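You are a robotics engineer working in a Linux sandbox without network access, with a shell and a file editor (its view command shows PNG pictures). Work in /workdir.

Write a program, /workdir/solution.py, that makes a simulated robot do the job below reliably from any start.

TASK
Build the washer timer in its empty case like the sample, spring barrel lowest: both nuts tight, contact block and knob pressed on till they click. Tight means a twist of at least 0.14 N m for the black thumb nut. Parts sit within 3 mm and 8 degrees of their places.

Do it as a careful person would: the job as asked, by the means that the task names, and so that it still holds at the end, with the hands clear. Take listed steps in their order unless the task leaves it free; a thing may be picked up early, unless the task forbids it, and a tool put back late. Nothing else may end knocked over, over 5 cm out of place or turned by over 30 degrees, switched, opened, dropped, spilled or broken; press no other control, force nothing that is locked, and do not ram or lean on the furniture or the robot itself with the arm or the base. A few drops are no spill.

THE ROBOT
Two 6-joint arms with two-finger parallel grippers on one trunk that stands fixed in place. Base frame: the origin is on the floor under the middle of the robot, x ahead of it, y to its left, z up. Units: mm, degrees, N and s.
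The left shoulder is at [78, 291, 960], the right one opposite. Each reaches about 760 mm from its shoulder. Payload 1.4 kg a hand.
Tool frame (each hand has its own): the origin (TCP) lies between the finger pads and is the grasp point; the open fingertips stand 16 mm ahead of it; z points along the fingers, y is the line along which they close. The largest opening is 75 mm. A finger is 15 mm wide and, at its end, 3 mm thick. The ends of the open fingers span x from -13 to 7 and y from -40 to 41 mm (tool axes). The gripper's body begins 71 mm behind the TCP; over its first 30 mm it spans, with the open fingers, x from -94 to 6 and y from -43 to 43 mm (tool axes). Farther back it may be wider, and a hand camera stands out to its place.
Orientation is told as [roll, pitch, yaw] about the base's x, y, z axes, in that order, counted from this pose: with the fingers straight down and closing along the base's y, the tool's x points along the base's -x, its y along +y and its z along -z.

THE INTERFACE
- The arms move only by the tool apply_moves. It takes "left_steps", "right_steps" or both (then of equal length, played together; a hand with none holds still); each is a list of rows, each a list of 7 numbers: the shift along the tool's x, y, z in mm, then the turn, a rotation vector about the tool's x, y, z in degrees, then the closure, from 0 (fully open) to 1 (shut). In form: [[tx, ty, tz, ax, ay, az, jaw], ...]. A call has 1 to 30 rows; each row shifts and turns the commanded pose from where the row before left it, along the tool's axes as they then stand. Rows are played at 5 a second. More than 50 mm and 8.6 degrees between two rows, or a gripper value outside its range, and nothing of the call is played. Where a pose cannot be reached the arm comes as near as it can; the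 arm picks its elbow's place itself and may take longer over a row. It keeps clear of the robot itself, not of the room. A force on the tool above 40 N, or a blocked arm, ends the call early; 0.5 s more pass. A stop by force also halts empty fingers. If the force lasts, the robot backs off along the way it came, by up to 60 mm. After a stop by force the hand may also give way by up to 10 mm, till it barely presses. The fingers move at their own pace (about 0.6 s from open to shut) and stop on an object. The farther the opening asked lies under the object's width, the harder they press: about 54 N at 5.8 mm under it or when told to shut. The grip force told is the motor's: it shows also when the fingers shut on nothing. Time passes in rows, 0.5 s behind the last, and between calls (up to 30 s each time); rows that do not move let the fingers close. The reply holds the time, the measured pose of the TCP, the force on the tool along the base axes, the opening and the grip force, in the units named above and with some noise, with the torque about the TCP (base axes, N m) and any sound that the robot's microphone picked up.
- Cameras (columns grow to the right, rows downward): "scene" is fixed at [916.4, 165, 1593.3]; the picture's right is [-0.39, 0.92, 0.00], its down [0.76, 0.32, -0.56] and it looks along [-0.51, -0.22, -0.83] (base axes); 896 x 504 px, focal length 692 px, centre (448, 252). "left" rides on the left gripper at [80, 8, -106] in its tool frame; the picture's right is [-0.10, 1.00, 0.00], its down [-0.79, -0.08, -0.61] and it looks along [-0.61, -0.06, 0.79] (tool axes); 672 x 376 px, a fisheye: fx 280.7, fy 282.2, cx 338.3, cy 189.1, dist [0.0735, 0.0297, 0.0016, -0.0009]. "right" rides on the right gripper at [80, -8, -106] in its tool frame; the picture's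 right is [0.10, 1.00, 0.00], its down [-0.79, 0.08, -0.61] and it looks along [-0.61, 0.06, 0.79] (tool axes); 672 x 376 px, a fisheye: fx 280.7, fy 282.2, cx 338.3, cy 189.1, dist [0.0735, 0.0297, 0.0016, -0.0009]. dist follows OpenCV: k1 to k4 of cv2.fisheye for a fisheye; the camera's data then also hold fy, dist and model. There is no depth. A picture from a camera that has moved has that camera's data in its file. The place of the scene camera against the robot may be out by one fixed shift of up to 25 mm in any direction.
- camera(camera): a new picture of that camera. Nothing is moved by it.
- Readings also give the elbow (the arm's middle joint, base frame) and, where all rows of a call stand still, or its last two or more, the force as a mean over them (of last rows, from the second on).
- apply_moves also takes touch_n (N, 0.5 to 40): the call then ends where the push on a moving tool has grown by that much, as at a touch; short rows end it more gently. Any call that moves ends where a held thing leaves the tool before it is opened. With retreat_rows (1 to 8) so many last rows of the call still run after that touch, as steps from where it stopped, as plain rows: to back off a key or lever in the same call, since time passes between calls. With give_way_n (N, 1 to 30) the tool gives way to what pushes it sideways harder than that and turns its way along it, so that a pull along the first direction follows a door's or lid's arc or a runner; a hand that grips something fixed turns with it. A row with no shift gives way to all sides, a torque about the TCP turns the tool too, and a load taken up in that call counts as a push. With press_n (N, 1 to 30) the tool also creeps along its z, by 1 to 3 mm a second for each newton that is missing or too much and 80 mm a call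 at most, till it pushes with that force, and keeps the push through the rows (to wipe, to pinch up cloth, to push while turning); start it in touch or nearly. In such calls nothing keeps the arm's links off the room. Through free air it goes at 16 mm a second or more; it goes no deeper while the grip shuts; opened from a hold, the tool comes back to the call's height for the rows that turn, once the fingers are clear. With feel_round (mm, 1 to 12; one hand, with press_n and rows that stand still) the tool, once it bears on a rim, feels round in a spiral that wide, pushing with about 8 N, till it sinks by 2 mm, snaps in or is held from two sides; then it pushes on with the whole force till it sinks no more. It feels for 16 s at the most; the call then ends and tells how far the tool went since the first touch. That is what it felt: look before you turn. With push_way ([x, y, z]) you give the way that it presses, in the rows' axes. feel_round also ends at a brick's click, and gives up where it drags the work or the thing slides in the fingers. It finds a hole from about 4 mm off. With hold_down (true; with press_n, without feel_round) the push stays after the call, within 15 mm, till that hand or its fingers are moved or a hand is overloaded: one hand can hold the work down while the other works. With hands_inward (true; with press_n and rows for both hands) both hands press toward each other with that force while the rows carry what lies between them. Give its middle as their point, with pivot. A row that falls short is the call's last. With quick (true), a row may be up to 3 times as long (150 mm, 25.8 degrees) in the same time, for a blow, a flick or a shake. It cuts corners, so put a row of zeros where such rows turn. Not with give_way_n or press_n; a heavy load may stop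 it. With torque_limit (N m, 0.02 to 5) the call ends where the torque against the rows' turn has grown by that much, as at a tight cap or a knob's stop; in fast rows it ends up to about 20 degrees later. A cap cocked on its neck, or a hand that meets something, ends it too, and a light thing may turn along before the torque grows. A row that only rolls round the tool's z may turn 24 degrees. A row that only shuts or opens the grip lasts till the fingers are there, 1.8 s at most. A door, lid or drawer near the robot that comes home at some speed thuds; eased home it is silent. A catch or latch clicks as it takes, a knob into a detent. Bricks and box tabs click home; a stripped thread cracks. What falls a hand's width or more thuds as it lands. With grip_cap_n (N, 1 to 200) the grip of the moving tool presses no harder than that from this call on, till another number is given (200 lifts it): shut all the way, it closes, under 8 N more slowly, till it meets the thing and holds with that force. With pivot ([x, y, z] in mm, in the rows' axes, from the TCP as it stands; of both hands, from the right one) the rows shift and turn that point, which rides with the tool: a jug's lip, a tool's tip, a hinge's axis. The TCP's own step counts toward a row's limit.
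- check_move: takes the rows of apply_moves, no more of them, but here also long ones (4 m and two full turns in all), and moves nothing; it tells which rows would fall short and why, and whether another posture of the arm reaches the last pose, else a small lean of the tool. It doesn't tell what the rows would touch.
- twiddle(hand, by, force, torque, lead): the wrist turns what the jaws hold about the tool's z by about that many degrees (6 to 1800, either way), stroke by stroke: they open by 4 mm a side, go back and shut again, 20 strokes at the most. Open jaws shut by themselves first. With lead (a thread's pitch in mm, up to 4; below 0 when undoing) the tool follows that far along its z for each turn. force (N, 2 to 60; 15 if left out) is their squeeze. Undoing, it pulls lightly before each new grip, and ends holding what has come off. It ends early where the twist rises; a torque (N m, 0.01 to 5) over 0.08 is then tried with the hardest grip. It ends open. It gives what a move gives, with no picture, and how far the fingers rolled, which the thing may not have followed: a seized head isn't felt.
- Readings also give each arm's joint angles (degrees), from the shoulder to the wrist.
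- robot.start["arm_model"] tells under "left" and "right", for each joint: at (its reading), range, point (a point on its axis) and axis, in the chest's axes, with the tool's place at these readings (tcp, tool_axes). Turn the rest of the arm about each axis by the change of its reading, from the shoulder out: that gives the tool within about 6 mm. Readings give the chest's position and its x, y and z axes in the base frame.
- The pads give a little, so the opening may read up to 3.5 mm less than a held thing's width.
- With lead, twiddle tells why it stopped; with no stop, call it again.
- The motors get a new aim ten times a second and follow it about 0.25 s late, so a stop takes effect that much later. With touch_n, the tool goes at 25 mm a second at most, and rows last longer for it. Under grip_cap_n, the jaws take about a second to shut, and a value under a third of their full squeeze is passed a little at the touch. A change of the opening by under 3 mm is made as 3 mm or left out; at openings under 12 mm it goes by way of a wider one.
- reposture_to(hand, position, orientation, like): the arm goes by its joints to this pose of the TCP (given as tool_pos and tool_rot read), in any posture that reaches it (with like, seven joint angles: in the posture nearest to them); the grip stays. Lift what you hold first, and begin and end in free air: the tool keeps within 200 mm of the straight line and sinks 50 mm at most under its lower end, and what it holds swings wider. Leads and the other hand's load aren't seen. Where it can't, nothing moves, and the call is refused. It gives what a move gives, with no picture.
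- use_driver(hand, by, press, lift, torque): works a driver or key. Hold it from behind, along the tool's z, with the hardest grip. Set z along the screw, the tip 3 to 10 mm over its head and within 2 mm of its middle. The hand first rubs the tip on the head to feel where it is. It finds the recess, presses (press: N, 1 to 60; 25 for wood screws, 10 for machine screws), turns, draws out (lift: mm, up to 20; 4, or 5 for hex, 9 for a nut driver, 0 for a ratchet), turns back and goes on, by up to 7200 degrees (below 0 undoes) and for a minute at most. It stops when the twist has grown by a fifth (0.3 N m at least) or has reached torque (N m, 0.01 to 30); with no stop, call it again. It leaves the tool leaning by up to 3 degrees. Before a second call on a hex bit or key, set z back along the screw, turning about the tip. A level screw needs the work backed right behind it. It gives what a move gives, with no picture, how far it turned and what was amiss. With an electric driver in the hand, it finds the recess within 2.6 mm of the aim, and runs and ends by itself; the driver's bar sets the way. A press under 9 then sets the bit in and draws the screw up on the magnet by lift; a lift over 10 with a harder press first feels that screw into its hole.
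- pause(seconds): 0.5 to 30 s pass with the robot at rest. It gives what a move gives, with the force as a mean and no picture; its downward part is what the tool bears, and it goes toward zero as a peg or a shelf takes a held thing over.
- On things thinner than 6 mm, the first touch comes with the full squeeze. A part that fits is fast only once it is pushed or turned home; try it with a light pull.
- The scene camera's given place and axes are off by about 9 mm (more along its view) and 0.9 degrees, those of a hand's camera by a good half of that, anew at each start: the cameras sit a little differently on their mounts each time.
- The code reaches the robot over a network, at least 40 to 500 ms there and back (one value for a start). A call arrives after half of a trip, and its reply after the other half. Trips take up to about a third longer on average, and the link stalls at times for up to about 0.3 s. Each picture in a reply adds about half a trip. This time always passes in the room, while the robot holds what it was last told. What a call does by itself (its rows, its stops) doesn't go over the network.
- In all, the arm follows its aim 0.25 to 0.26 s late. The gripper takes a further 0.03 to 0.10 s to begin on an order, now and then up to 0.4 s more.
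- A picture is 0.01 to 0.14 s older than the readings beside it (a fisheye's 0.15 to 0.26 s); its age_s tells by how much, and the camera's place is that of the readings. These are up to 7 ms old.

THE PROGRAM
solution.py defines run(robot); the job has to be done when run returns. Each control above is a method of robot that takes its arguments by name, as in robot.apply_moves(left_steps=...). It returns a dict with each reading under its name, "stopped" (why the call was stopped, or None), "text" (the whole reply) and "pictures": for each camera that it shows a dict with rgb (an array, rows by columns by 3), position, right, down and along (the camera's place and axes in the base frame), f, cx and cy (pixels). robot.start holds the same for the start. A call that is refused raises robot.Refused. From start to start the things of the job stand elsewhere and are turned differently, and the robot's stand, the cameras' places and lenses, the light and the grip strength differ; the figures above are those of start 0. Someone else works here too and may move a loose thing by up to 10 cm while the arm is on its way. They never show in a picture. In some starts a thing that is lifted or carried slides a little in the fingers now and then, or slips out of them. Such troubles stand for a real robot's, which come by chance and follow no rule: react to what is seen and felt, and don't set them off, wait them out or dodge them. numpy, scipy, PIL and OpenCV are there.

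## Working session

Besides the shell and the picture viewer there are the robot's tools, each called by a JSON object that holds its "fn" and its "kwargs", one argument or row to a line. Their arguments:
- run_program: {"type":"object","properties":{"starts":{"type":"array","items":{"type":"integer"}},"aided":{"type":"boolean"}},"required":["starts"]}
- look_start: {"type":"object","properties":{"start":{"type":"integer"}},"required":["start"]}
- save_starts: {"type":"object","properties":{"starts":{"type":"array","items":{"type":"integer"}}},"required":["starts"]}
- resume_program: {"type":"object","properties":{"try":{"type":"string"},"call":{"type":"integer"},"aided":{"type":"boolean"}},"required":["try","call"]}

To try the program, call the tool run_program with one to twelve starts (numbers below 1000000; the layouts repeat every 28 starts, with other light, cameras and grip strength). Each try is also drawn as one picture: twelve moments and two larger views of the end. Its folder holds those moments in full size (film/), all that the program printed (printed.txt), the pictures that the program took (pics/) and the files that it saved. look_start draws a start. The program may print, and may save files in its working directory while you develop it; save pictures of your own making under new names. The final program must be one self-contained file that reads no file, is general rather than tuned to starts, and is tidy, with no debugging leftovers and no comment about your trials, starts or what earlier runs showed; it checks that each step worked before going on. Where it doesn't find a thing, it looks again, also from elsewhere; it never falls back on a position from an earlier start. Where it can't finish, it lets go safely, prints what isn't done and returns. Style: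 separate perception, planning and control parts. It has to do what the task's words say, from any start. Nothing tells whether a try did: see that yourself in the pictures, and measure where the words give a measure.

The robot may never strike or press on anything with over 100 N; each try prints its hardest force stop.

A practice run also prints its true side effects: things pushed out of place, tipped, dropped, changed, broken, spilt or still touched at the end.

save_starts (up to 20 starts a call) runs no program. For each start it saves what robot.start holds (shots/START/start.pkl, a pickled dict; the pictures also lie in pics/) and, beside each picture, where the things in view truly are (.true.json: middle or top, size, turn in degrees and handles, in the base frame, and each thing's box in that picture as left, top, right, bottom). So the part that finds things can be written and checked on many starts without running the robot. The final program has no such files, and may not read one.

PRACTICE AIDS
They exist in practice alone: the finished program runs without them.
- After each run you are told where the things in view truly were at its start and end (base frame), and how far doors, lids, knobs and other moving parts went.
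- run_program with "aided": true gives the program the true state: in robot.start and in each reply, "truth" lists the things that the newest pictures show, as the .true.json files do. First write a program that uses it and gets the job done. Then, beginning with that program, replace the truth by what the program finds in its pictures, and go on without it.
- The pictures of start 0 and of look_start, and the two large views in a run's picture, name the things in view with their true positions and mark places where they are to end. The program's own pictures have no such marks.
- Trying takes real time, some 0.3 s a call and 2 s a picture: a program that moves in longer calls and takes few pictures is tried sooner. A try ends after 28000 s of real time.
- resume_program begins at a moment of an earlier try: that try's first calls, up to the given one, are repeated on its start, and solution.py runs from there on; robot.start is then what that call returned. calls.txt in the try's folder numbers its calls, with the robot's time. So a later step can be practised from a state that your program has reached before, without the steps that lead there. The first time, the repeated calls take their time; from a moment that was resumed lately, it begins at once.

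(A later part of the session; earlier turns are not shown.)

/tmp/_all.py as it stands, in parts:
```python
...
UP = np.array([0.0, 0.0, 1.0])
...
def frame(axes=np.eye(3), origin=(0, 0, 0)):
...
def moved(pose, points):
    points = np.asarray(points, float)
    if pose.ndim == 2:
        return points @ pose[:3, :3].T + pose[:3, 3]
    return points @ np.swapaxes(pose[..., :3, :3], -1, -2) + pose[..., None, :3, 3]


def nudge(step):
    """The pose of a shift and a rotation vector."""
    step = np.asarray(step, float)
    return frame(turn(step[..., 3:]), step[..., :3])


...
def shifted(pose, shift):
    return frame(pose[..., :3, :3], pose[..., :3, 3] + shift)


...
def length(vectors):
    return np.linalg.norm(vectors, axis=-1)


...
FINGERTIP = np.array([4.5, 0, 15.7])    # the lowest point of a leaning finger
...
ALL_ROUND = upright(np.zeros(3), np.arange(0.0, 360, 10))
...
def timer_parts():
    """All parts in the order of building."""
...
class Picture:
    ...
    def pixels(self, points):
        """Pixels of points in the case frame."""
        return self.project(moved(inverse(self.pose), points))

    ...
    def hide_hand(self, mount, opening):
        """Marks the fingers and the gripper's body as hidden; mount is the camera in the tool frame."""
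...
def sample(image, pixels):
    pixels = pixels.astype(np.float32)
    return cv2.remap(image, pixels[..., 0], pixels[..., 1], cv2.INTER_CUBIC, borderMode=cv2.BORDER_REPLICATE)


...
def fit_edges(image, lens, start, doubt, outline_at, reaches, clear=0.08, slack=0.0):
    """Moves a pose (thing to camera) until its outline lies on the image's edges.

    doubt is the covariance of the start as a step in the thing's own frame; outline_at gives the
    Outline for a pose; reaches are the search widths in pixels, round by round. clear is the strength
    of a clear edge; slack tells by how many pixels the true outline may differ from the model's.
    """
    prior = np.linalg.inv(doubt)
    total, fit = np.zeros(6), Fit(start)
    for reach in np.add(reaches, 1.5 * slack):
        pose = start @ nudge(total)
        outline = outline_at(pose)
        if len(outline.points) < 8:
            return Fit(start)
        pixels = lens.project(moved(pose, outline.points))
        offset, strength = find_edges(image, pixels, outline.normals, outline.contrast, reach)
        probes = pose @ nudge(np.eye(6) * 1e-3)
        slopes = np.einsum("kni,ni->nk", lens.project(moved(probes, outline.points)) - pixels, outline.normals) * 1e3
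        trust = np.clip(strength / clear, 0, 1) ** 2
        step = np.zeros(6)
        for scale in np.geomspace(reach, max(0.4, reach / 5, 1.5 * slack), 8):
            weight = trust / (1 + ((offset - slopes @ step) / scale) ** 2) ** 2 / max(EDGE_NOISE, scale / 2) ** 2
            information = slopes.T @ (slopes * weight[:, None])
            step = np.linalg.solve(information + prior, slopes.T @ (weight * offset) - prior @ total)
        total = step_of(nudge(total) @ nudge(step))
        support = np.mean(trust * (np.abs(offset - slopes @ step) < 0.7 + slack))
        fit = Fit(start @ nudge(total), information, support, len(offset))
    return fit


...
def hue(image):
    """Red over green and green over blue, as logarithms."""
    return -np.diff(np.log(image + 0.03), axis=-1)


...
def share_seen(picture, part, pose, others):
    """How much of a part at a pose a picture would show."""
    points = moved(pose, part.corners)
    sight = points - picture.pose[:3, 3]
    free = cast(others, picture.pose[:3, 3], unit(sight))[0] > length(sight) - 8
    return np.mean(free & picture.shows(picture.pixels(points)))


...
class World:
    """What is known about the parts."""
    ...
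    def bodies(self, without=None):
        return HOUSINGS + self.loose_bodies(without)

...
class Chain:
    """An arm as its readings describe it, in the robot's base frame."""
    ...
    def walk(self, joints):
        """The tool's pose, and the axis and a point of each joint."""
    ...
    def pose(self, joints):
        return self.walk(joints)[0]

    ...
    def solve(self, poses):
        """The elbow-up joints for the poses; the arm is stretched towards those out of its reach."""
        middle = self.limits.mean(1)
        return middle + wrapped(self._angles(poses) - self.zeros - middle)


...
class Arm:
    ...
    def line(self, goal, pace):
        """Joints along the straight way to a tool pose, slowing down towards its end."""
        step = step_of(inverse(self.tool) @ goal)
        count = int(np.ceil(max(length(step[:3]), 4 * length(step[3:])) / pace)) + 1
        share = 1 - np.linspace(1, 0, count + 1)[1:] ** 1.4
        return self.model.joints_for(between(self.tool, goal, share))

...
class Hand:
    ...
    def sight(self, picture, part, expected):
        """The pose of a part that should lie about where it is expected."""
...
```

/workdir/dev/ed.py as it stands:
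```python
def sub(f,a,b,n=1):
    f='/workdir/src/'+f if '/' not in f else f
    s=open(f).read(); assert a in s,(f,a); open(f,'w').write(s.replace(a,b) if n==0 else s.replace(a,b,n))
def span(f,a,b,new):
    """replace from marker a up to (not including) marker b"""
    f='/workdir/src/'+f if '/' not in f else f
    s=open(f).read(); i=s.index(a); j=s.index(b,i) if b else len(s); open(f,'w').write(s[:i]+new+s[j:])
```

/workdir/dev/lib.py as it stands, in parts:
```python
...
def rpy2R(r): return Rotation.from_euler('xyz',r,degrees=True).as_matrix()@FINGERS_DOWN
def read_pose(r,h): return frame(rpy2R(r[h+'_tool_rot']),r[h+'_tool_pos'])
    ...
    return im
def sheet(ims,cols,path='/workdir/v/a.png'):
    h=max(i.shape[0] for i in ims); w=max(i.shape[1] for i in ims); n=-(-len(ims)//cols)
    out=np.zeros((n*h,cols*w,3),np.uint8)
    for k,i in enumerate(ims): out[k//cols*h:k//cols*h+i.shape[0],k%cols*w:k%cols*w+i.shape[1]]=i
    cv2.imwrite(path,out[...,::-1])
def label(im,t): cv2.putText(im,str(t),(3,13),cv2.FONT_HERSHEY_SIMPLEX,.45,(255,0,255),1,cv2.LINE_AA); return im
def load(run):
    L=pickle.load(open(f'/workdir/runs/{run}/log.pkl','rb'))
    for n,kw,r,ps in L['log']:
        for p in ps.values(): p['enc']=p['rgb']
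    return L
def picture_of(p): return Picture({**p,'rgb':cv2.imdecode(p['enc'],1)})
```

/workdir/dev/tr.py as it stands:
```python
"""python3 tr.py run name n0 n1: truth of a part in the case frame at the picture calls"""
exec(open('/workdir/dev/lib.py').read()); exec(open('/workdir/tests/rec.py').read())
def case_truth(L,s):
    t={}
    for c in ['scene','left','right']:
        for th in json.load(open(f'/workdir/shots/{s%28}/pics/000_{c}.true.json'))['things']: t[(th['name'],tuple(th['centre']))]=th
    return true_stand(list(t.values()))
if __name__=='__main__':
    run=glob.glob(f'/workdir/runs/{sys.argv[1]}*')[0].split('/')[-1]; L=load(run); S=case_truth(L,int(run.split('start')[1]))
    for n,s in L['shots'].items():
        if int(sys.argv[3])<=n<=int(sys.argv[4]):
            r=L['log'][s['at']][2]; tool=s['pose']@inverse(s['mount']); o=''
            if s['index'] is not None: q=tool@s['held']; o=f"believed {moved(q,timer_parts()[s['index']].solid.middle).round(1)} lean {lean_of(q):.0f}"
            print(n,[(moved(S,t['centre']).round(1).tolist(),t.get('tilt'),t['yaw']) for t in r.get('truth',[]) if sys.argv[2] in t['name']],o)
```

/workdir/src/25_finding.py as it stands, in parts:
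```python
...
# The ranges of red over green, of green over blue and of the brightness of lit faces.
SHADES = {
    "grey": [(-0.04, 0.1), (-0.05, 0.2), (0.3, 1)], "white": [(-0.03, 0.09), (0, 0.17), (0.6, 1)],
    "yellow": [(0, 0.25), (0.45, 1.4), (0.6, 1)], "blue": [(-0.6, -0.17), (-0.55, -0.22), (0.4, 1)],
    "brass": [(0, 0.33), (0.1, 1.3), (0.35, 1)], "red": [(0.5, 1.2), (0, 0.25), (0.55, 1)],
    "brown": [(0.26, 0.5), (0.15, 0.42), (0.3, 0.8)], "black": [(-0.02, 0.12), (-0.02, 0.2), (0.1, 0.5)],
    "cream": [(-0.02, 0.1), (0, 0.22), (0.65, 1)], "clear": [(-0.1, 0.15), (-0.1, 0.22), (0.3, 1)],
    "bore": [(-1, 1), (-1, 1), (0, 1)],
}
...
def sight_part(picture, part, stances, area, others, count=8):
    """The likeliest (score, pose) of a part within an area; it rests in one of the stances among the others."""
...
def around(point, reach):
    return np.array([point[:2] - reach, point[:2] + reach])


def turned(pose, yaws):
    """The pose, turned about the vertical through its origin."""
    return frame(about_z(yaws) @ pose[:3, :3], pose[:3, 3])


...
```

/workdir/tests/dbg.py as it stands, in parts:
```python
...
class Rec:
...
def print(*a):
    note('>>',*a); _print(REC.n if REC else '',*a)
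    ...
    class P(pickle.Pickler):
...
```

```bash
cd /workdir/dev; awk -F'|' '$1>=116 && $1<=129' ../runs/026_start63/notes.txt | cut -c1-170; cat > jj.py <<'EOF'
"""python3 jj.py run n0 n1 [name]: tip path by readings (base frame), force"""
exec(open('/workdir/dev/lib.py').read())
run=glob.glob(f'/workdir/runs/{sys.argv[1]}*')[0].split('/')[-1]; L=load(run); ch={h:Chain(L['start']['arm_model'][h],np.array([0,0,960.])) for h in ('left','right')}
for n in range(int(sys.argv[2]),int(sys.argv[3])+1):
    name,kw,r,ps=L['log'][n-1]
    if name=='camera':
        print(n,'cam',[(t['centre'],t.get('tilt')) for t in r.get('truth',[]) if len(sys.argv)>4 and sys.argv[4] in t['name']]); continue
    h='left' if 'left_steps' in kw or kw.get('hand')=='left' else 'right'; T=read_pose(r,h); rows=np.array(kw.get(h+'_steps',[[0]*7]))
    print(n,name[:5],len(rows),'tip',moved(T,FINGERTIP).round(1),'J',ch[h].solve(T).round(1),'F',np.round(r[h+'_force']),'w',r[h+'_width'],r['stopped'] or '')
EOF
python3 jj.py 026_start63 122 150 blue
```

```text
117|322   peck [-1.3 0.7 -8.4 0.7 -0.1 -1.9] [-0.0 -0.6 0.0]
118|324   lowered [-1.1 0.1 0.2 0.1 0.3 -0.2]
121|327      cam 0.74/635 s5 [-0.4 -0.5 0.1]
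121|327   check 0.95/105 height 0.9 lean 1 1.0 1.0 1.0 0.2 0.2 0.2 0.2
121|327 checkpoint blue gear
121|327 == blue gear left 11 [-47.0 397.0 -3.0] -25/-50 [15.3 -3.0 26.9] -25/30 12.0
123|334      cam rejected 0.38/40 s2 [0.0 0.0 0.0]
123|334    sight 0.11 [1.0 1.0 0.0]
123|334    sight 0.11 [1.0 1.0 0.0]
123|334    fit 0.91/92 sink 1.1 [0.2 0.7 0.5] [-45.8 398.7 -2.5] lean 0
125|336      cam rejected 0.48/35 s0 [0.0 0.0 0.0]
125|336    fit 0.76/17 sink 1.2 [0.1 -0.2 0.3] [-45.5 397.9 -3.0] lean 0
125|336    hidden 0.19
126|339   deepen 2.0
127|340   deepen 2.2
129|341      cam rejected 0.43/44 s0 [0.0 0.0 0.0]
129|341    fit 0.98/51 sink 1.2 [-1.2 -0.0 0.1] [-47.3 398.8 -2.5] lean 0
129|341   at grip: ahead -4.4 aside -0.8 deep -2.0 open 25
122 apply 19 tip [215.1 284.3 792.4] J [  4.5  26.  126.4  51.1  89.7   3.1] F [ 2. -1. -1.] w 24.6 
123 cam [([203.0, 285.0, 742.0], 0)]
124 apply 7 tip [189.1 284.8 749.4] J [  5.   32.  133.3  39.3  89.7   3.3] F [0. 0. 2.] w 24.6 
125 cam [([203.0, 285.0, 742.0], 0)]
126 apply 8 tip [196.7 283.1 740.3] J [  5.2  34.6 131.6  38.1  89.5   3.5] F [0. 2. 6.] w 24.6 
127 apply 3 tip [196.6 283.1 740.2] J [  5.1  34.9 131.3  38.3  89.5   3.5] F [1. 2. 6.] w 24.6 
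128 apply 3 tip [196.8 283.2 739.7] J [  5.1  35.3 130.9  38.6  89.5   3.5] F [1. 2. 9.] w 24.6 
129 cam [([203.0, 285.0, 742.0], 0)]
130 apply 5 tip [203.3 282.  757.8] J [  5.3  31.5 130.   42.6  89.4   3.5] F [ 0.  1. -2.] w 24.6 
131 apply 4 tip [191.9 283.7 749.6] J [  5.8  31.1 133.6  38.6  90.2   4. ] F [ 2.  0. -1.] w 24.6 
132 cam [([203.0, 285.0, 742.0], 0)]
133 apply 8 tip [183.5 282.8 740.5] J [  5.8  33.4 134.6  36.5  89.6   3.9] F [1. 0. 5.] w 24.6 
134 apply 3 tip [183.  282.7 740.2] J [  5.9  33.5 134.6  36.5  89.6   4. ] F [2. 1. 9.] w 24.6 
135 apply 3 tip [182.  282.7 740. ] J [  5.9  33.9 134.4  36.8  89.5   4. ] F [ 2.  1. 12.] w 24.6 
136 cam [([201.0, 285.0, 742.0], 0)]
137 apply 5 tip [191.3 281.7 758.6] J [  5.8  29.9 132.9  41.3  89.5   4. ] F [ 0. -0. -2.] w 24.6 
138 apply 4 tip [188.2 286.1 749.1] J [  5.2  31.7 133.8  38.8  90.3   3.8] F [-1. -0.  1.] w 24.6 
139 cam [([201.0, 285.0, 742.0], 0)]
140 apply 8 tip [198.6 283.3 740.3] J [  5.3  34.1 131.7  37.7  89.8   3.9] F [-1.  0.  5.] w 24.6 
141 apply 3 tip [198.6 283.5 740.1] J [  5.2  34.5 131.5  37.9  89.7   3.7] F [0. 1. 7.] w 24.6 
142 apply 3 tip [198.5 283.4 739.8] J [  5.2  34.8 131.2  38.2  89.7   3.7] F [ 1. -1.  9.] w 24.6 
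143 cam [([201.0, 285.0, 742.0], 0)]
144 apply 5 tip [207.4 283.  757.6] J [  5.   31.1 129.8  42.2  89.6   3.5] F [ 0. -1. -2.] w 24.6 
145 apply 5 tip [188.7 285.6 750.6] J [  5.5  30.1 134.9  38.   90.3   3.7] F [ 2. -1. -0.] w 24.6 
146 cam [([200.0, 285.0, 742.0], 0)]
147 apply 8 tip [183.2 284.  740.4] J [  5.5  32.5 135.5  35.7  89.7   3.7] F [2. 1. 6.] w 24.6 
148 apply 3 tip [183.1 284.  740.3] J [  5.5  32.7 135.4  35.7  89.7   3.7] F [1. 1. 8.] w 24.6 
149 apply 3 tip [182.3 284.1 740.1] J [  5.4  32.8 135.4  35.8  89.6   3.7] F [ 3.  1. 12.] w 24.6 
150 cam [([199.0, 285.0, 742.0], 0)]
```

```bash
cd /workdir/dev; sed -n 1,64p ../src/30_kinematics.py; sed -n 94,155p ../src/30_kinematics.py
```

```text
# ======================================================================================
# Planning: the arms' kinematics
# ======================================================================================

REAL_JOINTS = [0, 1, 3, 4, 5, 6]    # of the seven that the readings list
SHOULDER, ELBOW = 1, 2
PITCHING = np.array([False, True, True, True, False, False])     # the joints with level, parallel axes


class Chain:
    """An arm as its readings describe it, in the robot's base frame."""

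    def __init__(self, model, chest):
        self.at = np.array(model["at"])[REAL_JOINTS]
        self.limits = np.array(model["range"])[REAL_JOINTS]
        self.points = np.array(model["point"])[REAL_JOINTS] + chest
        self.axes = unit(np.array(model["axis"])[REAL_JOINTS])
        tool = Rotation.from_matrix(np.array(model["tool_axes"]).T).as_matrix()
        self.tool = frame(tool, np.array(model["tcp"]) + chest)

        wrist = self.points[4] + self.axes[4] * (self.axes[4] @ (self.points[5] - self.points[4]))
        self.wrist, self.roll_axis = moved(inverse(self.tool), wrist), self.axes[5] @ tool
        plane = np.cross(self.axes[1], UP) + 1j * UP
        shoulder, upper, lower, link = np.diff([*self.points[:4], wrist], axis=0) @ plane
        self.links = shoulder, abs(upper), abs(lower), link / (self.axes[4] @ plane)
        self.zeros = self._angles(self.tool) - self.at

    def walk(self, joints):
        """The tool's pose, and the axis and a point of each joint."""
        turns = turn((joints - self.at)[..., None] * self.axes)
        links = frame(turns, self.points - (turns @ self.points[..., None])[..., 0])
        pose, axes, points = np.broadcast_to(np.eye(4), joints.shape[:-1] + (4, 4)), [], []
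        for k in range(6):
            axes.append(pose[..., :3, :3] @ self.axes[k])
            points.append(pose[..., :3, :3] @ self.points[k] + pose[..., :3, 3])
            pose = pose @ links[..., k, :, :]
        return pose @ self.tool, np.stack(axes, -2), np.stack(points, -2)

    def pose(self, joints):
        return self.walk(joints)[0]

    def _angles(self, poses):
        """Each joint's angle, counted from a zero of the arm's geometry."""
        roll_axis = poses[..., :3, :3] @ self.roll_axis
        wrist = poses[..., :3, :3] @ self.wrist + poses[..., :3, 3] - self.points[0]
        outward = unit(wrist * (1, 1, 0))
        pitch_axis = np.cross(UP, outward)
        swing_axis = unit(np.cross(pitch_axis, roll_axis))

        def in_plane(vector):
            return np.sum(vector * outward, -1) + 1j * vector[..., 2]

        def about(axis, first, second):
            return np.arctan2(np.sum(axis * np.cross(first, second), -1), np.sum(first * second, -1))

        shoulder, upper, lower, link = self.links
        span = in_plane(wrist) - link * in_plane(swing_axis) - shoulder
        bend = np.arccos(np.clip((np.abs(span) ** 2 - upper ** 2 - lower ** 2) / (2 * upper * lower), -1, 0.995))
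        rise = np.angle(span) - np.angle(upper + lower * np.exp(-1j * bend))
        return np.degrees(np.stack([
            np.arctan2(outward[..., 1], outward[..., 0]) * np.sign(self.axes[0, 2]), -rise, bend,
            rise - bend - np.angle(in_plane(swing_axis)), about(swing_axis, pitch_axis, roll_axis),
            about(roll_axis, swing_axis, poses[..., :3, 0])], -1))


    def base(self, state=None):
        """The pose of the robot's base in the case frame."""
        step = nudge((self.state if state is None else state)[..., self.STAND])
        return self.stand @ self.shoulder @ step @ inverse(self.shoulder)

    def _errors(self, joints, state=None):
        """The true stand, what is to be added to the joint readings, and the step of the tool."""
        if state is None:
            state = np.tile(self.state, joints.shape[:-1] + (1,))
            state[..., self.LOCAL] *= self._memory(joints)[..., None]
        read, axes, points = self.chain.walk(joints)
        weight_at = moved(read, [(-44, 0, -120)])
        offset = state[..., self.OFFSET].copy()
        offset[..., 1:5] += state[..., self.SAG] * np.cross(axes, weight_at - points)[..., 1:5, 2] / 300
        return self.base(state), offset, nudge(state[..., self.TOOL] + state[..., self.LOCAL])

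    def tool(self, joints, state=None):
        """The tool's pose in the case frame."""
        stand, offset, step = self._errors(joints, state)
        return stand @ self.chain.pose(joints + offset) @ step

    def joints_for(self, poses, rounds=3):
        """The joint readings at which the tool is at the poses."""
        joints = self.chain.at
        for _ in range(rounds):
            stand, offset, step = self._errors(joints)
            joints = self.chain.solve(inverse(stand) @ poses @ inverse(step)) - offset
        return joints

    def _slopes(self, joints, state):
        poses = self.tool(joints, state + np.vstack([np.zeros(28), 1e-3 * np.eye(28)]))
        return poses[0], step_of(inverse(poses[0]) @ poses[1:]).T * 1e3

    def _carried_to(self, joints):
        keep = np.ones(28)
        keep[self.LOCAL] = memory = self._memory(joints)
        doubt = self.doubt * np.outer(keep, keep)
        doubt[self.LOCAL, self.LOCAL] += (1 - memory ** 2) * self.LOCAL_DOUBT
        return self.state * keep, doubt

    def doubt_at(self, joints):
        """The covariance of the tool's pose as a step in its own frame."""
        state, doubt = self._carried_to(joints)
        slopes = self._slopes(joints, state)[1]
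        return slopes @ doubt @ slopes.T

    def learn(self, joints, tool, information, jolt=0.0):
        """Takes in a measured tool pose; the higher the jolt, the more of the error is taken as passing."""
        noise = np.linalg.inv(information + 1e-6 * np.eye(6)) + spread(0.1, 0.04)
        before, doubt = self._carried_to(joints)
        doubt[self.LOCAL, self.LOCAL] += jolt * self.LOCAL_DOUBT
        state = before
        for _ in range(4):
            pose, slopes = self._slopes(joints, state)
            gain = doubt @ slopes.T @ np.linalg.inv(slopes @ doubt @ slopes.T + noise)
            state = before + gain @ (step_of(inverse(pose) @ tool) + slopes @ (state - before))
        doubt = doubt - gain @ slopes @ doubt
        self.state, self.doubt, self.seen_at = state, (doubt + doubt.T) / 2, joints.copy()
```

```bash
cd /workdir/dev; cat > lg.py <<'EOF'
"""collect lag data -> /tmp/lag.pkl"""
exec(open('/workdir/dev/lib.py').read())
out={}
for d in sorted(glob.glob('/workdir/runs/025*')+glob.glob('/workdir/runs/026*')):
    run=d.split('/')[-1]; L=load(run)
    for h in ('left','right'):
        ch=Chain(L['start']['arm_model'][h],np.array([0,0,960.])); T=None; rec=[]; prev=None
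        for n,(name,kw,r,ps) in enumerate(L['log'],1):
            if name=='reposture_to' and kw['hand']==h: T=frame(rpy2R(kw['orientation']),kw['position']); prev=ch.solve(read_pose(r,h))
            if name!='apply_moves' or h+'_steps' not in kw or T is None: continue
            Ts=[T]
            for row in kw[h+'_steps']: Ts.append(Ts[-1]@nudge(row[:6]))
            T=Ts[-1]; read=ch.solve(read_pose(r,h))
            if r['stopped'] or 'out of reach' in r['text']: T=None; continue
            A=ch.solve(np.array(Ts)); dA=np.diff(A,axis=0); way=np.zeros(6)
            for x in dA: way=np.where(np.abs(x)>0.02,np.sign(x),way)
            mono=(dA*way>-0.02).all(0)
            if len(dA)>=4 and np.abs(dA[-1]).max()<1e-3: rec.append((n,read,A[-1]-read,way*(way*(read-prev)>1.0)*mono,r[h+'_width'],r[h+'_grasp_force'],read_pose(r,h)[2,3]))
            prev=read
        if rec: out[run,h]=(L['start']['arm_model'][h],rec)
pickle.dump(out,open('/tmp/lag.pkl','wb')); print(sum(len(v[1]) for v in out.values()))
EOF
python3 lg.py; cat > lg2.py <<'EOF'
exec(open('/workdir/dev/lib.py').read())
import matplotlib; matplotlib.use('Agg'); import matplotlib.pyplot as plt
D=pickle.load(open('/tmp/lag.pkl','rb')); keys=sorted(D,key=lambda k:-len(D[k][1]))[:1]+[k for k in D if k[0][-2:] in ('63','61','67','42') and k[1]=='left']
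fig,ax=plt.subplots(len(keys),4,figsize=(16,2.3*len(keys)))
for i,k in enumerate(keys):
    am,rec=D[k]; ch=Chain(am,np.array([0,0,960.])); J=np.array([r[1] for r in rec]); lag=np.array([r[2] for r in rec]); way=np.array([r[3] for r in rec]); z=np.array([r[6] for r in rec])
    T=ch.pose(J); W=[ch.walk(j) for j in J]; P=np.array([w[2] if len(w)>2 else w[0] for w in W]); A=np.array([w[1] for w in W])
    c=moved(T,[(-20,0,-130)])[:,0]
    for j in range(4):
        tq=np.einsum('ni,ni->n',np.cross(c-P[:,j],-UP),A[:,j]) if j else length((c-P[:,1])[:,:2])
        ok=way[:,j]!=0
        ax[i,j].scatter(tq[ok],lag[ok,j],c=way[ok,j],s=6,cmap='bwr'); ax[i,j].set_ylim(-3,3); ax[i,j].grid(); ax[i,j].set_title(f'{k[0][-2:]} {k[1]} j{j}',fontsize=8)
plt.tight_layout(); plt.savefig('/workdir/v/a.png',dpi=90)
EOF
python3 lg2.py 2>&1 | tail -3
```

```text
7972
    import matplotlib; matplotlib.use('Agg'); import matplotlib.pyplot as plt
    ^^^^^^^^^^^^^^^^^
ModuleNotFoundError: No module named 'matplotlib'
```

```bash
cd /workdir/dev; cat > lg2.py <<'EOF'
exec(open('/workdir/dev/lib.py').read())
D=pickle.load(open('/tmp/lag.pkl','rb')); keys=[k for k in D if k[0][-2:] in ('63','61','67','42','49') and k[1]=='left']
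def scat(x,y,c,t,xr=(-100,650),yr=(-3,3),w=380,h=200):
    im=np.full((h,w,3),255,np.uint8); X=lambda v:int((v-xr[0])/(xr[1]-xr[0])*w); Y=lambda v:int(h-(v-yr[0])/(yr[1]-yr[0])*h)
    for g in range(-3,4): cv2.line(im,(0,Y(g)),(w,Y(g)),(200,200,200) if g else (0,0,0))
    for g in range(0,700,200): cv2.line(im,(X(g),0),(X(g),h),(200,200,200) if g else (0,0,0))
    for a,b,k in zip(x,y,c): cv2.circle(im,(X(a),Y(b)),2,(220,0,0) if k>0 else (0,0,220),-1)
    return label(im,t)
ims=[]
for i,k in enumerate(keys):
    am,rec=D[k]; ch=Chain(am,np.array([0,0,960.])); J=np.array([r[1] for r in rec]); lag=np.array([r[2] for r in rec]); way=np.array([r[3] for r in rec])
    T,A,P=ch.walk(J); c=moved(T,[(-44,0,-120)])[:,0]
    for j in range(4):
        tq=np.einsum('ni,ni->n',np.cross(c-P[:,j],-UP),A[:,j]) if j else length((c-P[:,1])[:,:2])
        ok=way[:,j]!=0
        ims.append(scat(tq[ok],lag[ok,j],way[ok,j],f'{k[0][-2:]} {k[1]} j{j}'))
sheet(ims,4)
EOF
python3 lg2.py 2>&1 | tail -3
```

```text
(no output)
```

View /workdir/v/a.png

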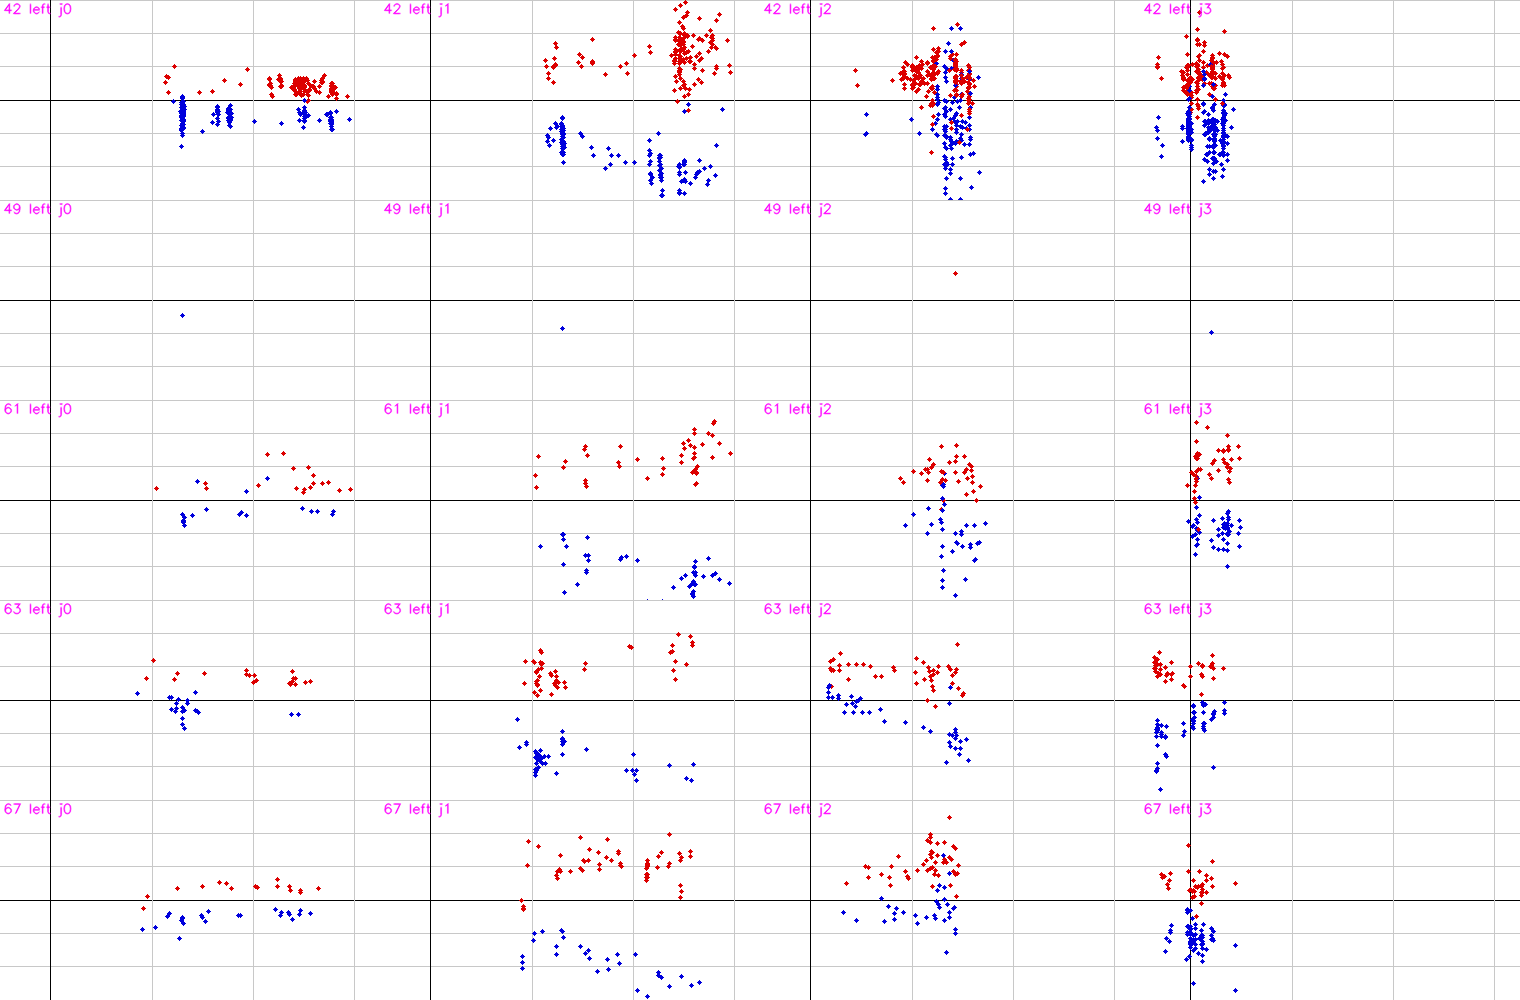

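```bash
cd /workdir/dev; cat > lg3.py <<'EOF'
exec(open('/workdir/dev/lib.py').read())
from scipy.optimize import least_squares
D=pickle.load(open('/tmp/lag.pkl','rb'))
for j in range(6):
    X=[];Y=[];G=[]
    for g,k in enumerate(D):
        am,rec=D[k]
        if len(rec)<60: continue
        ch=Chain(am,np.array([0,0,960.])); N=np.array([r[0] for r in rec]); J=np.array([r[1] for r in rec]); lag=np.array([r[2] for r in rec])[:,j]; way=np.array([r[3] for r in rec])[:,j]; z=np.array([r[6] for r in rec])
        T,A,P=ch.walk(J); c=moved(T,[(-44,0,-120)])[:,0]
        tq=np.einsum('ni,ni->n',np.cross(c-P[:,j],-UP),A[:,j])/300 if j else length((c-P[:,1])[:,:2])/300
        ok=np.flatnonzero(way!=0); F=np.c_[way,way*np.abs(tq),tq]
        for a,b in zip(ok,ok[1:]):
            if N[b]-N[a]<8: X.append(F[b]-F[a]); Y.append(lag[b]-lag[a]); G.append(g)
    X,Y,G=np.array(X),np.array(Y),np.array(G)
    for cols in ([0],[0,1],[0,1,2]):
        r=least_squares(lambda w:X[:,cols]@w-Y,np.zeros(len(cols)),loss='cauchy',f_scale=0.3)
        sc=[least_squares(lambda s:s*(X[G==g][:,cols]@r.x)-Y[G==g],[1.],loss='cauchy',f_scale=.3) for g in set(G)]
        print(j,len(Y),r.x,'res',np.percentile(np.abs(r.fun),[50,80,95]),'scaled',np.percentile(np.abs(np.concatenate([s.fun for s in sc])),[50,80,95]),np.percentile([s.x[0] for s in sc],[0,50,100]))
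EOF
python3 lg3.py
```

```text
0 2188 [0.39] res [0.14 0.28 0.5 ] scaled [0.11 0.24 0.48] [0.54 0.97 1.36]
0 2188 [ 0.49 -0.06] res [0.14 0.28 0.49] scaled [0.12 0.24 0.48] [0.57 0.97 1.38]
0 2188 [ 0.46 -0.05  0.06] res [0.14 0.28 0.49] scaled [0.12 0.24 0.47] [0.57 0.98 1.39]
1 2901 [1.57] res [0.4  0.82 1.27] scaled [0.33 0.75 1.29] [0.79 1.03 1.19]
1 2901 [0.43 0.82] res [0.27 0.59 1.1 ] scaled [0.26 0.57 1.05] [0.86 1.   1.1 ]
1 2901 [ 0.5   0.78 -0.41] res [0.26 0.56 1.02] scaled [0.26 0.55 1.01] [0.88 1.   1.09]
2 3403 [0.91] res [0.43 0.89 1.6 ] scaled [0.42 0.88 1.6 ] [0.68 0.97 1.24]
2 3403 [0.51 0.48] res [0.42 0.89 1.65] scaled [0.41 0.88 1.61] [0.65 0.97 1.22]
2 3403 [ 0.51  0.48 -0.32] res [0.42 0.88 1.65] scaled [0.41 0.87 1.62] [0.66 0.97 1.19]
3 4245 [0.87] res [0.36 0.75 1.28] scaled [0.34 0.73 1.29] [0.79 0.97 1.25]
3 4245 [0.72 1.34] res [0.34 0.72 1.24] scaled [0.32 0.7  1.23] [0.71 0.98 1.25]
3 4245 [0.72 1.34 0.02] res [0.34 0.72 1.24] scaled [0.32 0.7  1.23] [0.71 0.98 1.25]
4 1933 [0.8] res [0.32 0.86 1.51] scaled [0.23 0.65 1.33] [0.63 1.04 2.07]
4 1933 [0.59 9.68] res [0.22 0.46 0.87] scaled [0.18 0.39 0.73] [0.73 1.   1.45]
4 1933 [ 0.6   4.27 -5.57] res [0.21 0.44 0.83] scaled [0.18 0.37 0.67] [0.82 1.01 1.42]
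5 2514 [0.8] res [0.46 1.76 2.53] scaled [0.35 1.52 2.31] [0.65 1.05 2.26]
5 2514 [   0.67 3859.64] res [0.48 1.6  2.45] scaled [0.4  1.33 2.13] [0.59 1.05 2.22]
5 2514 [    0.68  3947.51 -1577.09] res [0.49 1.59 2.43] scaled [0.39 1.34 2.14] [0.59 1.01 2.21]
```

```bash
cd /workdir/dev; python3 show.py 026_start63 123 155 254 --part 3 --half 130 --scale 2 --cols 3; awk -F'|' '$1>=53 && $1<=64' ../runs/026_start63/notes.txt | cut -c1-150
```

```text
54|156 == white gear right 9 [-96.0 302.0 -3.0] 45/100 [8.1 -36.5 16.9] 45/-70 12.0
57|165      cam 0.64/41 s3 [-2.3 -1.0 -1.2]
57|165    sight 0.03 [-10.0 19.0 0.0]
57|165    sight 0.45 [64.0 22.0 0.0]
57|165    fit 0.95/108 sink 0.4 [-0.4 0.3 0.1] [-32.4 324.3 -2.9] lean 0
57|165 >> the white gear lies elsewhere
60|177 == white gear left 5 [-32.4 324.3 -3.0] 30/-150 [8.1 -36.5 16.9] 30/-80 12.0
63|185      cam 0.70/519 s1 [-1.2 0.2 -0.1]
63|185    sight 0.09 [-1.0 -1.0 0.0]
63|185    sight 0.09 [-1.0 -1.0 0.0]
63|185 >> the white gear is not where it was seen
```

View /workdir/v/a.png

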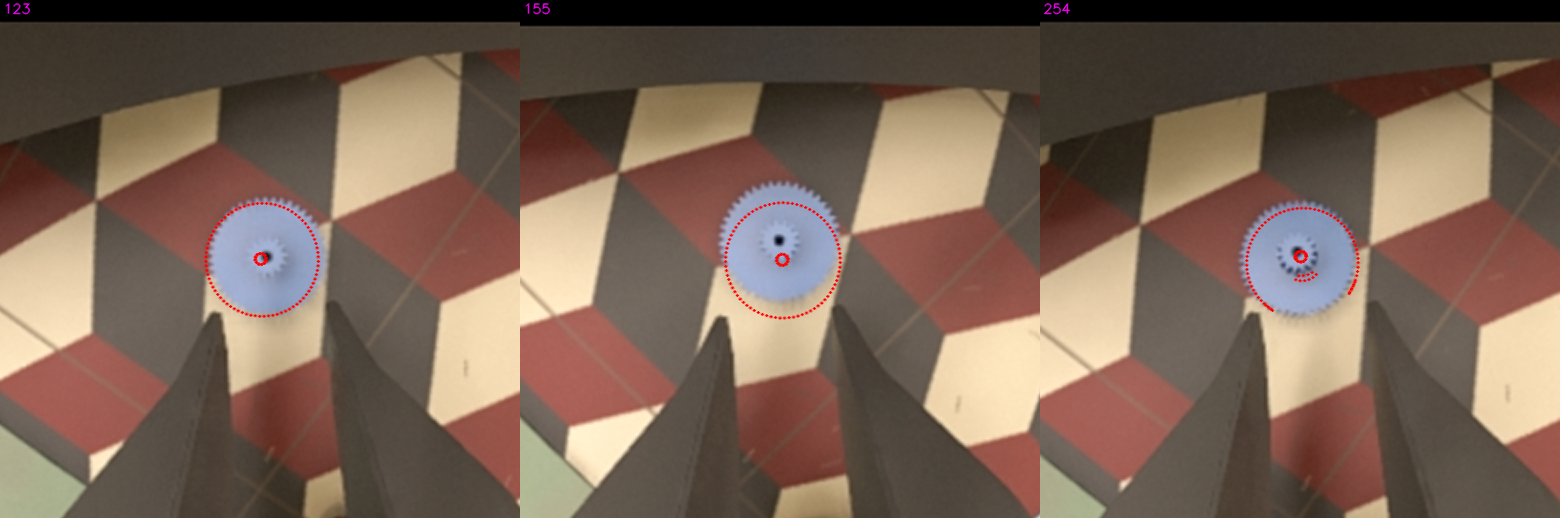

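```bash
cd /workdir/dev; cat > cs.py <<'EOF'
"""collect approach pictures with truth -> /tmp/sight.pkl"""
exec(open('/workdir/dev/tr.py').read().split("if __name__")[0])
import re
P=timer_parts(); out=[]
for d in sorted(glob.glob('/workdir/runs/025*')+glob.glob('/workdir/runs/026*')):
    run=d.split('/')[-1]; L=load(run); S=case_truth(L,int(run.split('start')[1])); cur=None; seen=set()
    for l in open(d+'/notes.txt'):
        m=re.match(r'(\d+)\|\d+ == (.*?) (left|right|PULL)',l)
        if m: cur=m[2]
        m=re.match(r'(\d+)\|\d+ +sight',l)
        if m and int(m[1]) not in seen and int(m[1]) in L['shots']:
            n=int(m[1]); seen.add(n); s=L['shots'][n]; name,kw,r,ps=L['log'][s['at']]
            ts=[t for t in r.get('truth',[]) if cur in t['name']]
            ks=[k for k,p in enumerate(P) if p.name==cur and s['parts'][k] is not None]
            if not ts or not ks: continue
            k,t=min(((k,t) for k in ks for t in ts),key=lambda kt:length(moved(S,kt[1]['centre'])-s['parts'][kt[0]][:3,3])+length(s['pose'][:3,3]-s['parts'][kt[0]][:3,3]))
            p=dict(ps[kw['camera']]); p.pop('rgb')
            out.append(dict(run=run,n=n,k=k,pic=p,shot=s,true=moved(S,t['centre']),tilt=t.get('tilt')))
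pickle.dump(out,open('/tmp/sight.pkl','wb')); print(len(out))
EOF
python3 cs.py; cat > cs2.py <<'EOF'
exec(open('/workdir/dev/lib.py').read())
import multiprocessing as mp
D=pickle.load(open('/tmp/sight.pkl','rb'))
def setup(o):
    s=o['shot']; pic=picture_of(o['pic']); pic.pose=s['pose']; pic.hide_hand(s['mount'],s['opening'])
    W=World(); W.base=s['base']
    for p,q in zip(W.parts,s['parts']): p.pose=q
    part=W.parts[o['k']]; pose=part.pose
    true=shifted(pose,(o['true']-moved(pose,part.solid.middle))*(1,1,0))
    return pic,part,true,W.bodies(part)
if __name__=='__main__':
  R={}
  for o in D:
    pic,part,true,others=setup(o)
    if not part.round or share_seen(pic,part,true,others)<0.9 or o['tilt']>20: continue
    c=part.solid.cylinders[1 if part.name=='thumb nut' else 0]; r=c[2]*(0.7)
    pts=moved(true,np.c_[r*ALL_ROUND[:,:2,0],np.full(36,c[4])]); col=np.median(sample(pic.image,pic.pixels(pts)[None])[0],0)
    m=cv2.erode(pic.hidden,np.ones((15,15)))>0; g=np.median(pic.image[m],0)
    R.setdefault(part.name,[]).append([*hue(col),col.max(),*hue(g),g.max()])
  for k,v in R.items():
    v=np.array(v); print(k,len(v)); q=[0,5,50,95,100]
    print('   raw',*np.percentile(v[:,:3],q,axis=0).T,'\n   bal',*np.percentile(v[:,:2]-v[:,3:5],q,axis=0).T,'ref',np.percentile(v[:,3:5],[5,50,95],axis=0).T.ravel())
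EOF
python3 cs2.py
```

```text
406
spring barrel 24
   raw [-0.05 -0.03  0.05  0.1   0.11] [-0.03 -0.01  0.11  0.2   0.21] [0.27 0.3  0.42 0.63 0.77] 
   bal [-0.07 -0.06 -0.    0.05  0.08] [-0.14 -0.11 -0.01  0.04  0.05] ref [-0.05  0.05  0.1   0.02  0.13  0.21]
white gear 42
   raw [-0.03 -0.02  0.03  0.1   0.16] [0.01 0.01 0.09 0.19 0.32] [0.52 0.56 0.73 0.95 0.97] 
   bal [-0.09 -0.08 -0.02  0.04  0.06] [-0.12 -0.11 -0.04  0.04  0.13] ref [-0.02  0.05  0.12  0.05  0.13  0.2 ]
yellow gear 25
   raw [0.15 0.15 0.22 0.26 0.27] [0.97 1.08 1.23 1.43 1.45] [0.61 0.66 0.78 0.94 0.99] 
   bal [0.06 0.11 0.16 0.2  0.3 ] [0.81 0.97 1.1  1.24 1.38] ref [-0.03  0.06  0.1   0.02  0.16  0.22]
blue gear 25
   raw [-0.49 -0.46 -0.36 -0.11 -0.09] [-0.49 -0.48 -0.43 -0.21 -0.21] [0.46 0.48 0.56 0.72 0.74] 
   bal [-0.49 -0.49 -0.4  -0.23 -0.23] [-0.65 -0.63 -0.54 -0.37 -0.35] ref [-0.01  0.05  0.12  0.02  0.15  0.2 ]
switch cam 21
   raw [0.63 0.74 0.95 1.06 1.09] [0.07 0.08 0.2  0.27 0.27] [0.49 0.53 0.65 0.88 0.9 ] 
   bal [0.59 0.69 0.98 1.06 1.09] [-0.12 -0.    0.07  0.13  0.13] ref [-0.08  0.    0.09  0.02  0.13  0.19]
thumb nut 62
   raw [-0.03  0.02  0.07  0.12  0.13] [-0.01  0.03  0.14  0.23  0.26] [0.15 0.17 0.22 0.29 0.37] 
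   bal [-0.04 -0.02  0.05  0.09  0.16] [-0.13 -0.07  0.02  0.12  0.16] ref [-0.04  0.04  0.09  0.02  0.11  0.19]
brass gear 23
   raw [0.2  0.25 0.31 0.34 0.37] [0.99 1.   1.16 1.2  1.28] [0.47 0.48 0.66 0.88 0.93] 
   bal [0.21 0.22 0.26 0.33 0.34] [0.87 0.89 1.02 1.11 1.12] ref [-0.02  0.02  0.1   0.02  0.11  0.22]
knob 18
   raw [-0.02 -0.01  0.06  0.09  0.1 ] [0.08 0.11 0.18 0.24 0.25] [0.58 0.59 0.73 0.92 1.  ] 
   bal [-0.03 -0.02  0.04  0.13  0.14] [-0.    0.03  0.09  0.17  0.19] ref [-0.07  0.01  0.11  0.01  0.1   0.18]
```

```bash
cd /workdir/dev; cat > cs3.py <<'EOF'
exec(open('/workdir/dev/cs2.py').read().split("if __name__")[0])
def one(o):
    pic,part,true,others=setup(o); m=moved(true,part.solid.middle)
    if o['tilt'] and o['tilt']>20 and part.kind!='block' or share_seen(pic,part,true,others)<0.8: return None
    S=sight_part(pic,part,turned(true,[0] if part.round else np.r_[0:360:4]),around(m,100),others,12)
    d=np.array([length((moved(q,part.solid.middle)-m)[:2]) for s,q in S]); s=np.array([s for s,q in S])
    return o['k'],(s*(d<10)).max(),(s*(d>20)).max(),int(o['run'][-2:]),o['n']
R=np.array([r for r in mp.Pool(2).map(one,D,4) if r]); R[R[:,0]==9,0]=8
for k in sorted(set(R[:,0])):
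    r=R[R[:,0]==k]; print(int(k),len(r),'true',np.percentile(r[:,1],[0,5,20,50]),'false',np.percentile(r[:,2],[50,90,100]),[(int(a),int(b)) for a,b in r[r[:,1]<np.maximum(0.2,r[:,2]),3:]][:6])
EOF
OMP_NUM_THREADS=1 python3 cs3.py; python3 - <<'EOF'
from ed import *
span('25_finding.py','SHADES = {','    "bore": [','''SHADES = {
    "grey": [(-0.05, 0.11), (-0.05, 0.21), (0.25, 1)], "white": [(-0.03, 0.14), (0, 0.28), (0.48, 1)],
    "yellow": [(0, 0.28), (0.45, 1.5), (0.5, 1)], "blue": [(-0.6, -0.07), (-0.55, -0.17), (0.35, 1)],
    "brass": [(0, 0.37), (0.1, 1.3), (0.35, 1)], "red": [(0.45, 1.2), (0, 0.3), (0.43, 1)],
    "brown": [(0.22, 0.55), (0.12, 0.47), (0.25, 0.8)], "black": [(-0.03, 0.14), (-0.02, 0.25), (0.1, 0.52)],
    "cream": [(-0.02, 0.12), (0, 0.27), (0.53, 1)], "clear": [(-0.1, 0.15), (-0.1, 0.24), (0.3, 1)],
''')
EOF
OMP_NUM_THREADS=1 python3 cs3.py
```

```text
0 25 true [0.11 0.42 0.53 0.66] false [0.03 0.06 0.11] [(43, 35)]
1 43 true [0.   0.05 0.2  0.38] false [0.06 0.14 0.15] [(40, 72), (43, 93), (43, 115), (43, 182), (43, 236), (43, 376)]
2 25 true [0.36 0.45 0.53 0.67] false [0.   0.   0.02] []
3 27 true [0.   0.11 0.44 0.69] false [0. 0. 0.] [(63, 123), (63, 155), (63, 222), (63, 286)]
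4 24 true [0.44 0.47 0.67 0.77] false [0.   0.04 0.06] []
5 22 true [0.39 0.46 0.53 0.61] false [0.   0.   0.03] []
6 82 true [0.22 0.27 0.29 0.39] false [0.02 0.05 0.07] []
7 43 true [0.06 0.1  0.21 0.38] false [0.12 0.15 0.2 ] [(40, 462), (42, 434), (42, 452), (56, 273), (60, 306), (62, 285)]
8 63 true [0.15 0.2  0.31 0.52] false [0.04 0.59 0.68] [(41, 655), (41, 779), (41, 799), (41, 865), (41, 947), (41, 1013)]
10 19 true [0.16 0.3  0.38 0.56] false [0.06 0.13 0.21] [(62, 720)]
0 25 true [0.14 0.43 0.59 0.66] false [0.03 0.07 0.11] [(43, 35)]
1 43 true [0.09 0.19 0.29 0.44] false [0.07 0.14 0.15] [(43, 182), (43, 338), (60, 65), (60, 97)]
2 25 true [0.47 0.49 0.54 0.74] false [0.   0.02 0.06] []
3 27 true [0.4  0.44 0.59 0.71] false [0. 0. 0.] []
4 24 true [0.47 0.51 0.71 0.77] false [0.   0.04 0.07] []
5 22 true [0.55 0.57 0.62 0.64] false [0.   0.03 0.04] []
6 82 true [0.24 0.3  0.32 0.41] false [0.02 0.06 0.09] []
7 43 true [0.06 0.1  0.21 0.38] false [0.12 0.15 0.2 ] [(40, 462), (42, 434), (42, 452), (56, 273), (60, 306), (62, 285)]
8 63 true [0.17 0.23 0.32 0.52] false [0.04 0.61 0.68] [(41, 655), (41, 779), (41, 799), (41, 865), (41, 947), (41, 1013)]
10 19 true [0.2  0.33 0.58 0.66] false [0.06 0.13 0.21] [(62, 720)]
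```

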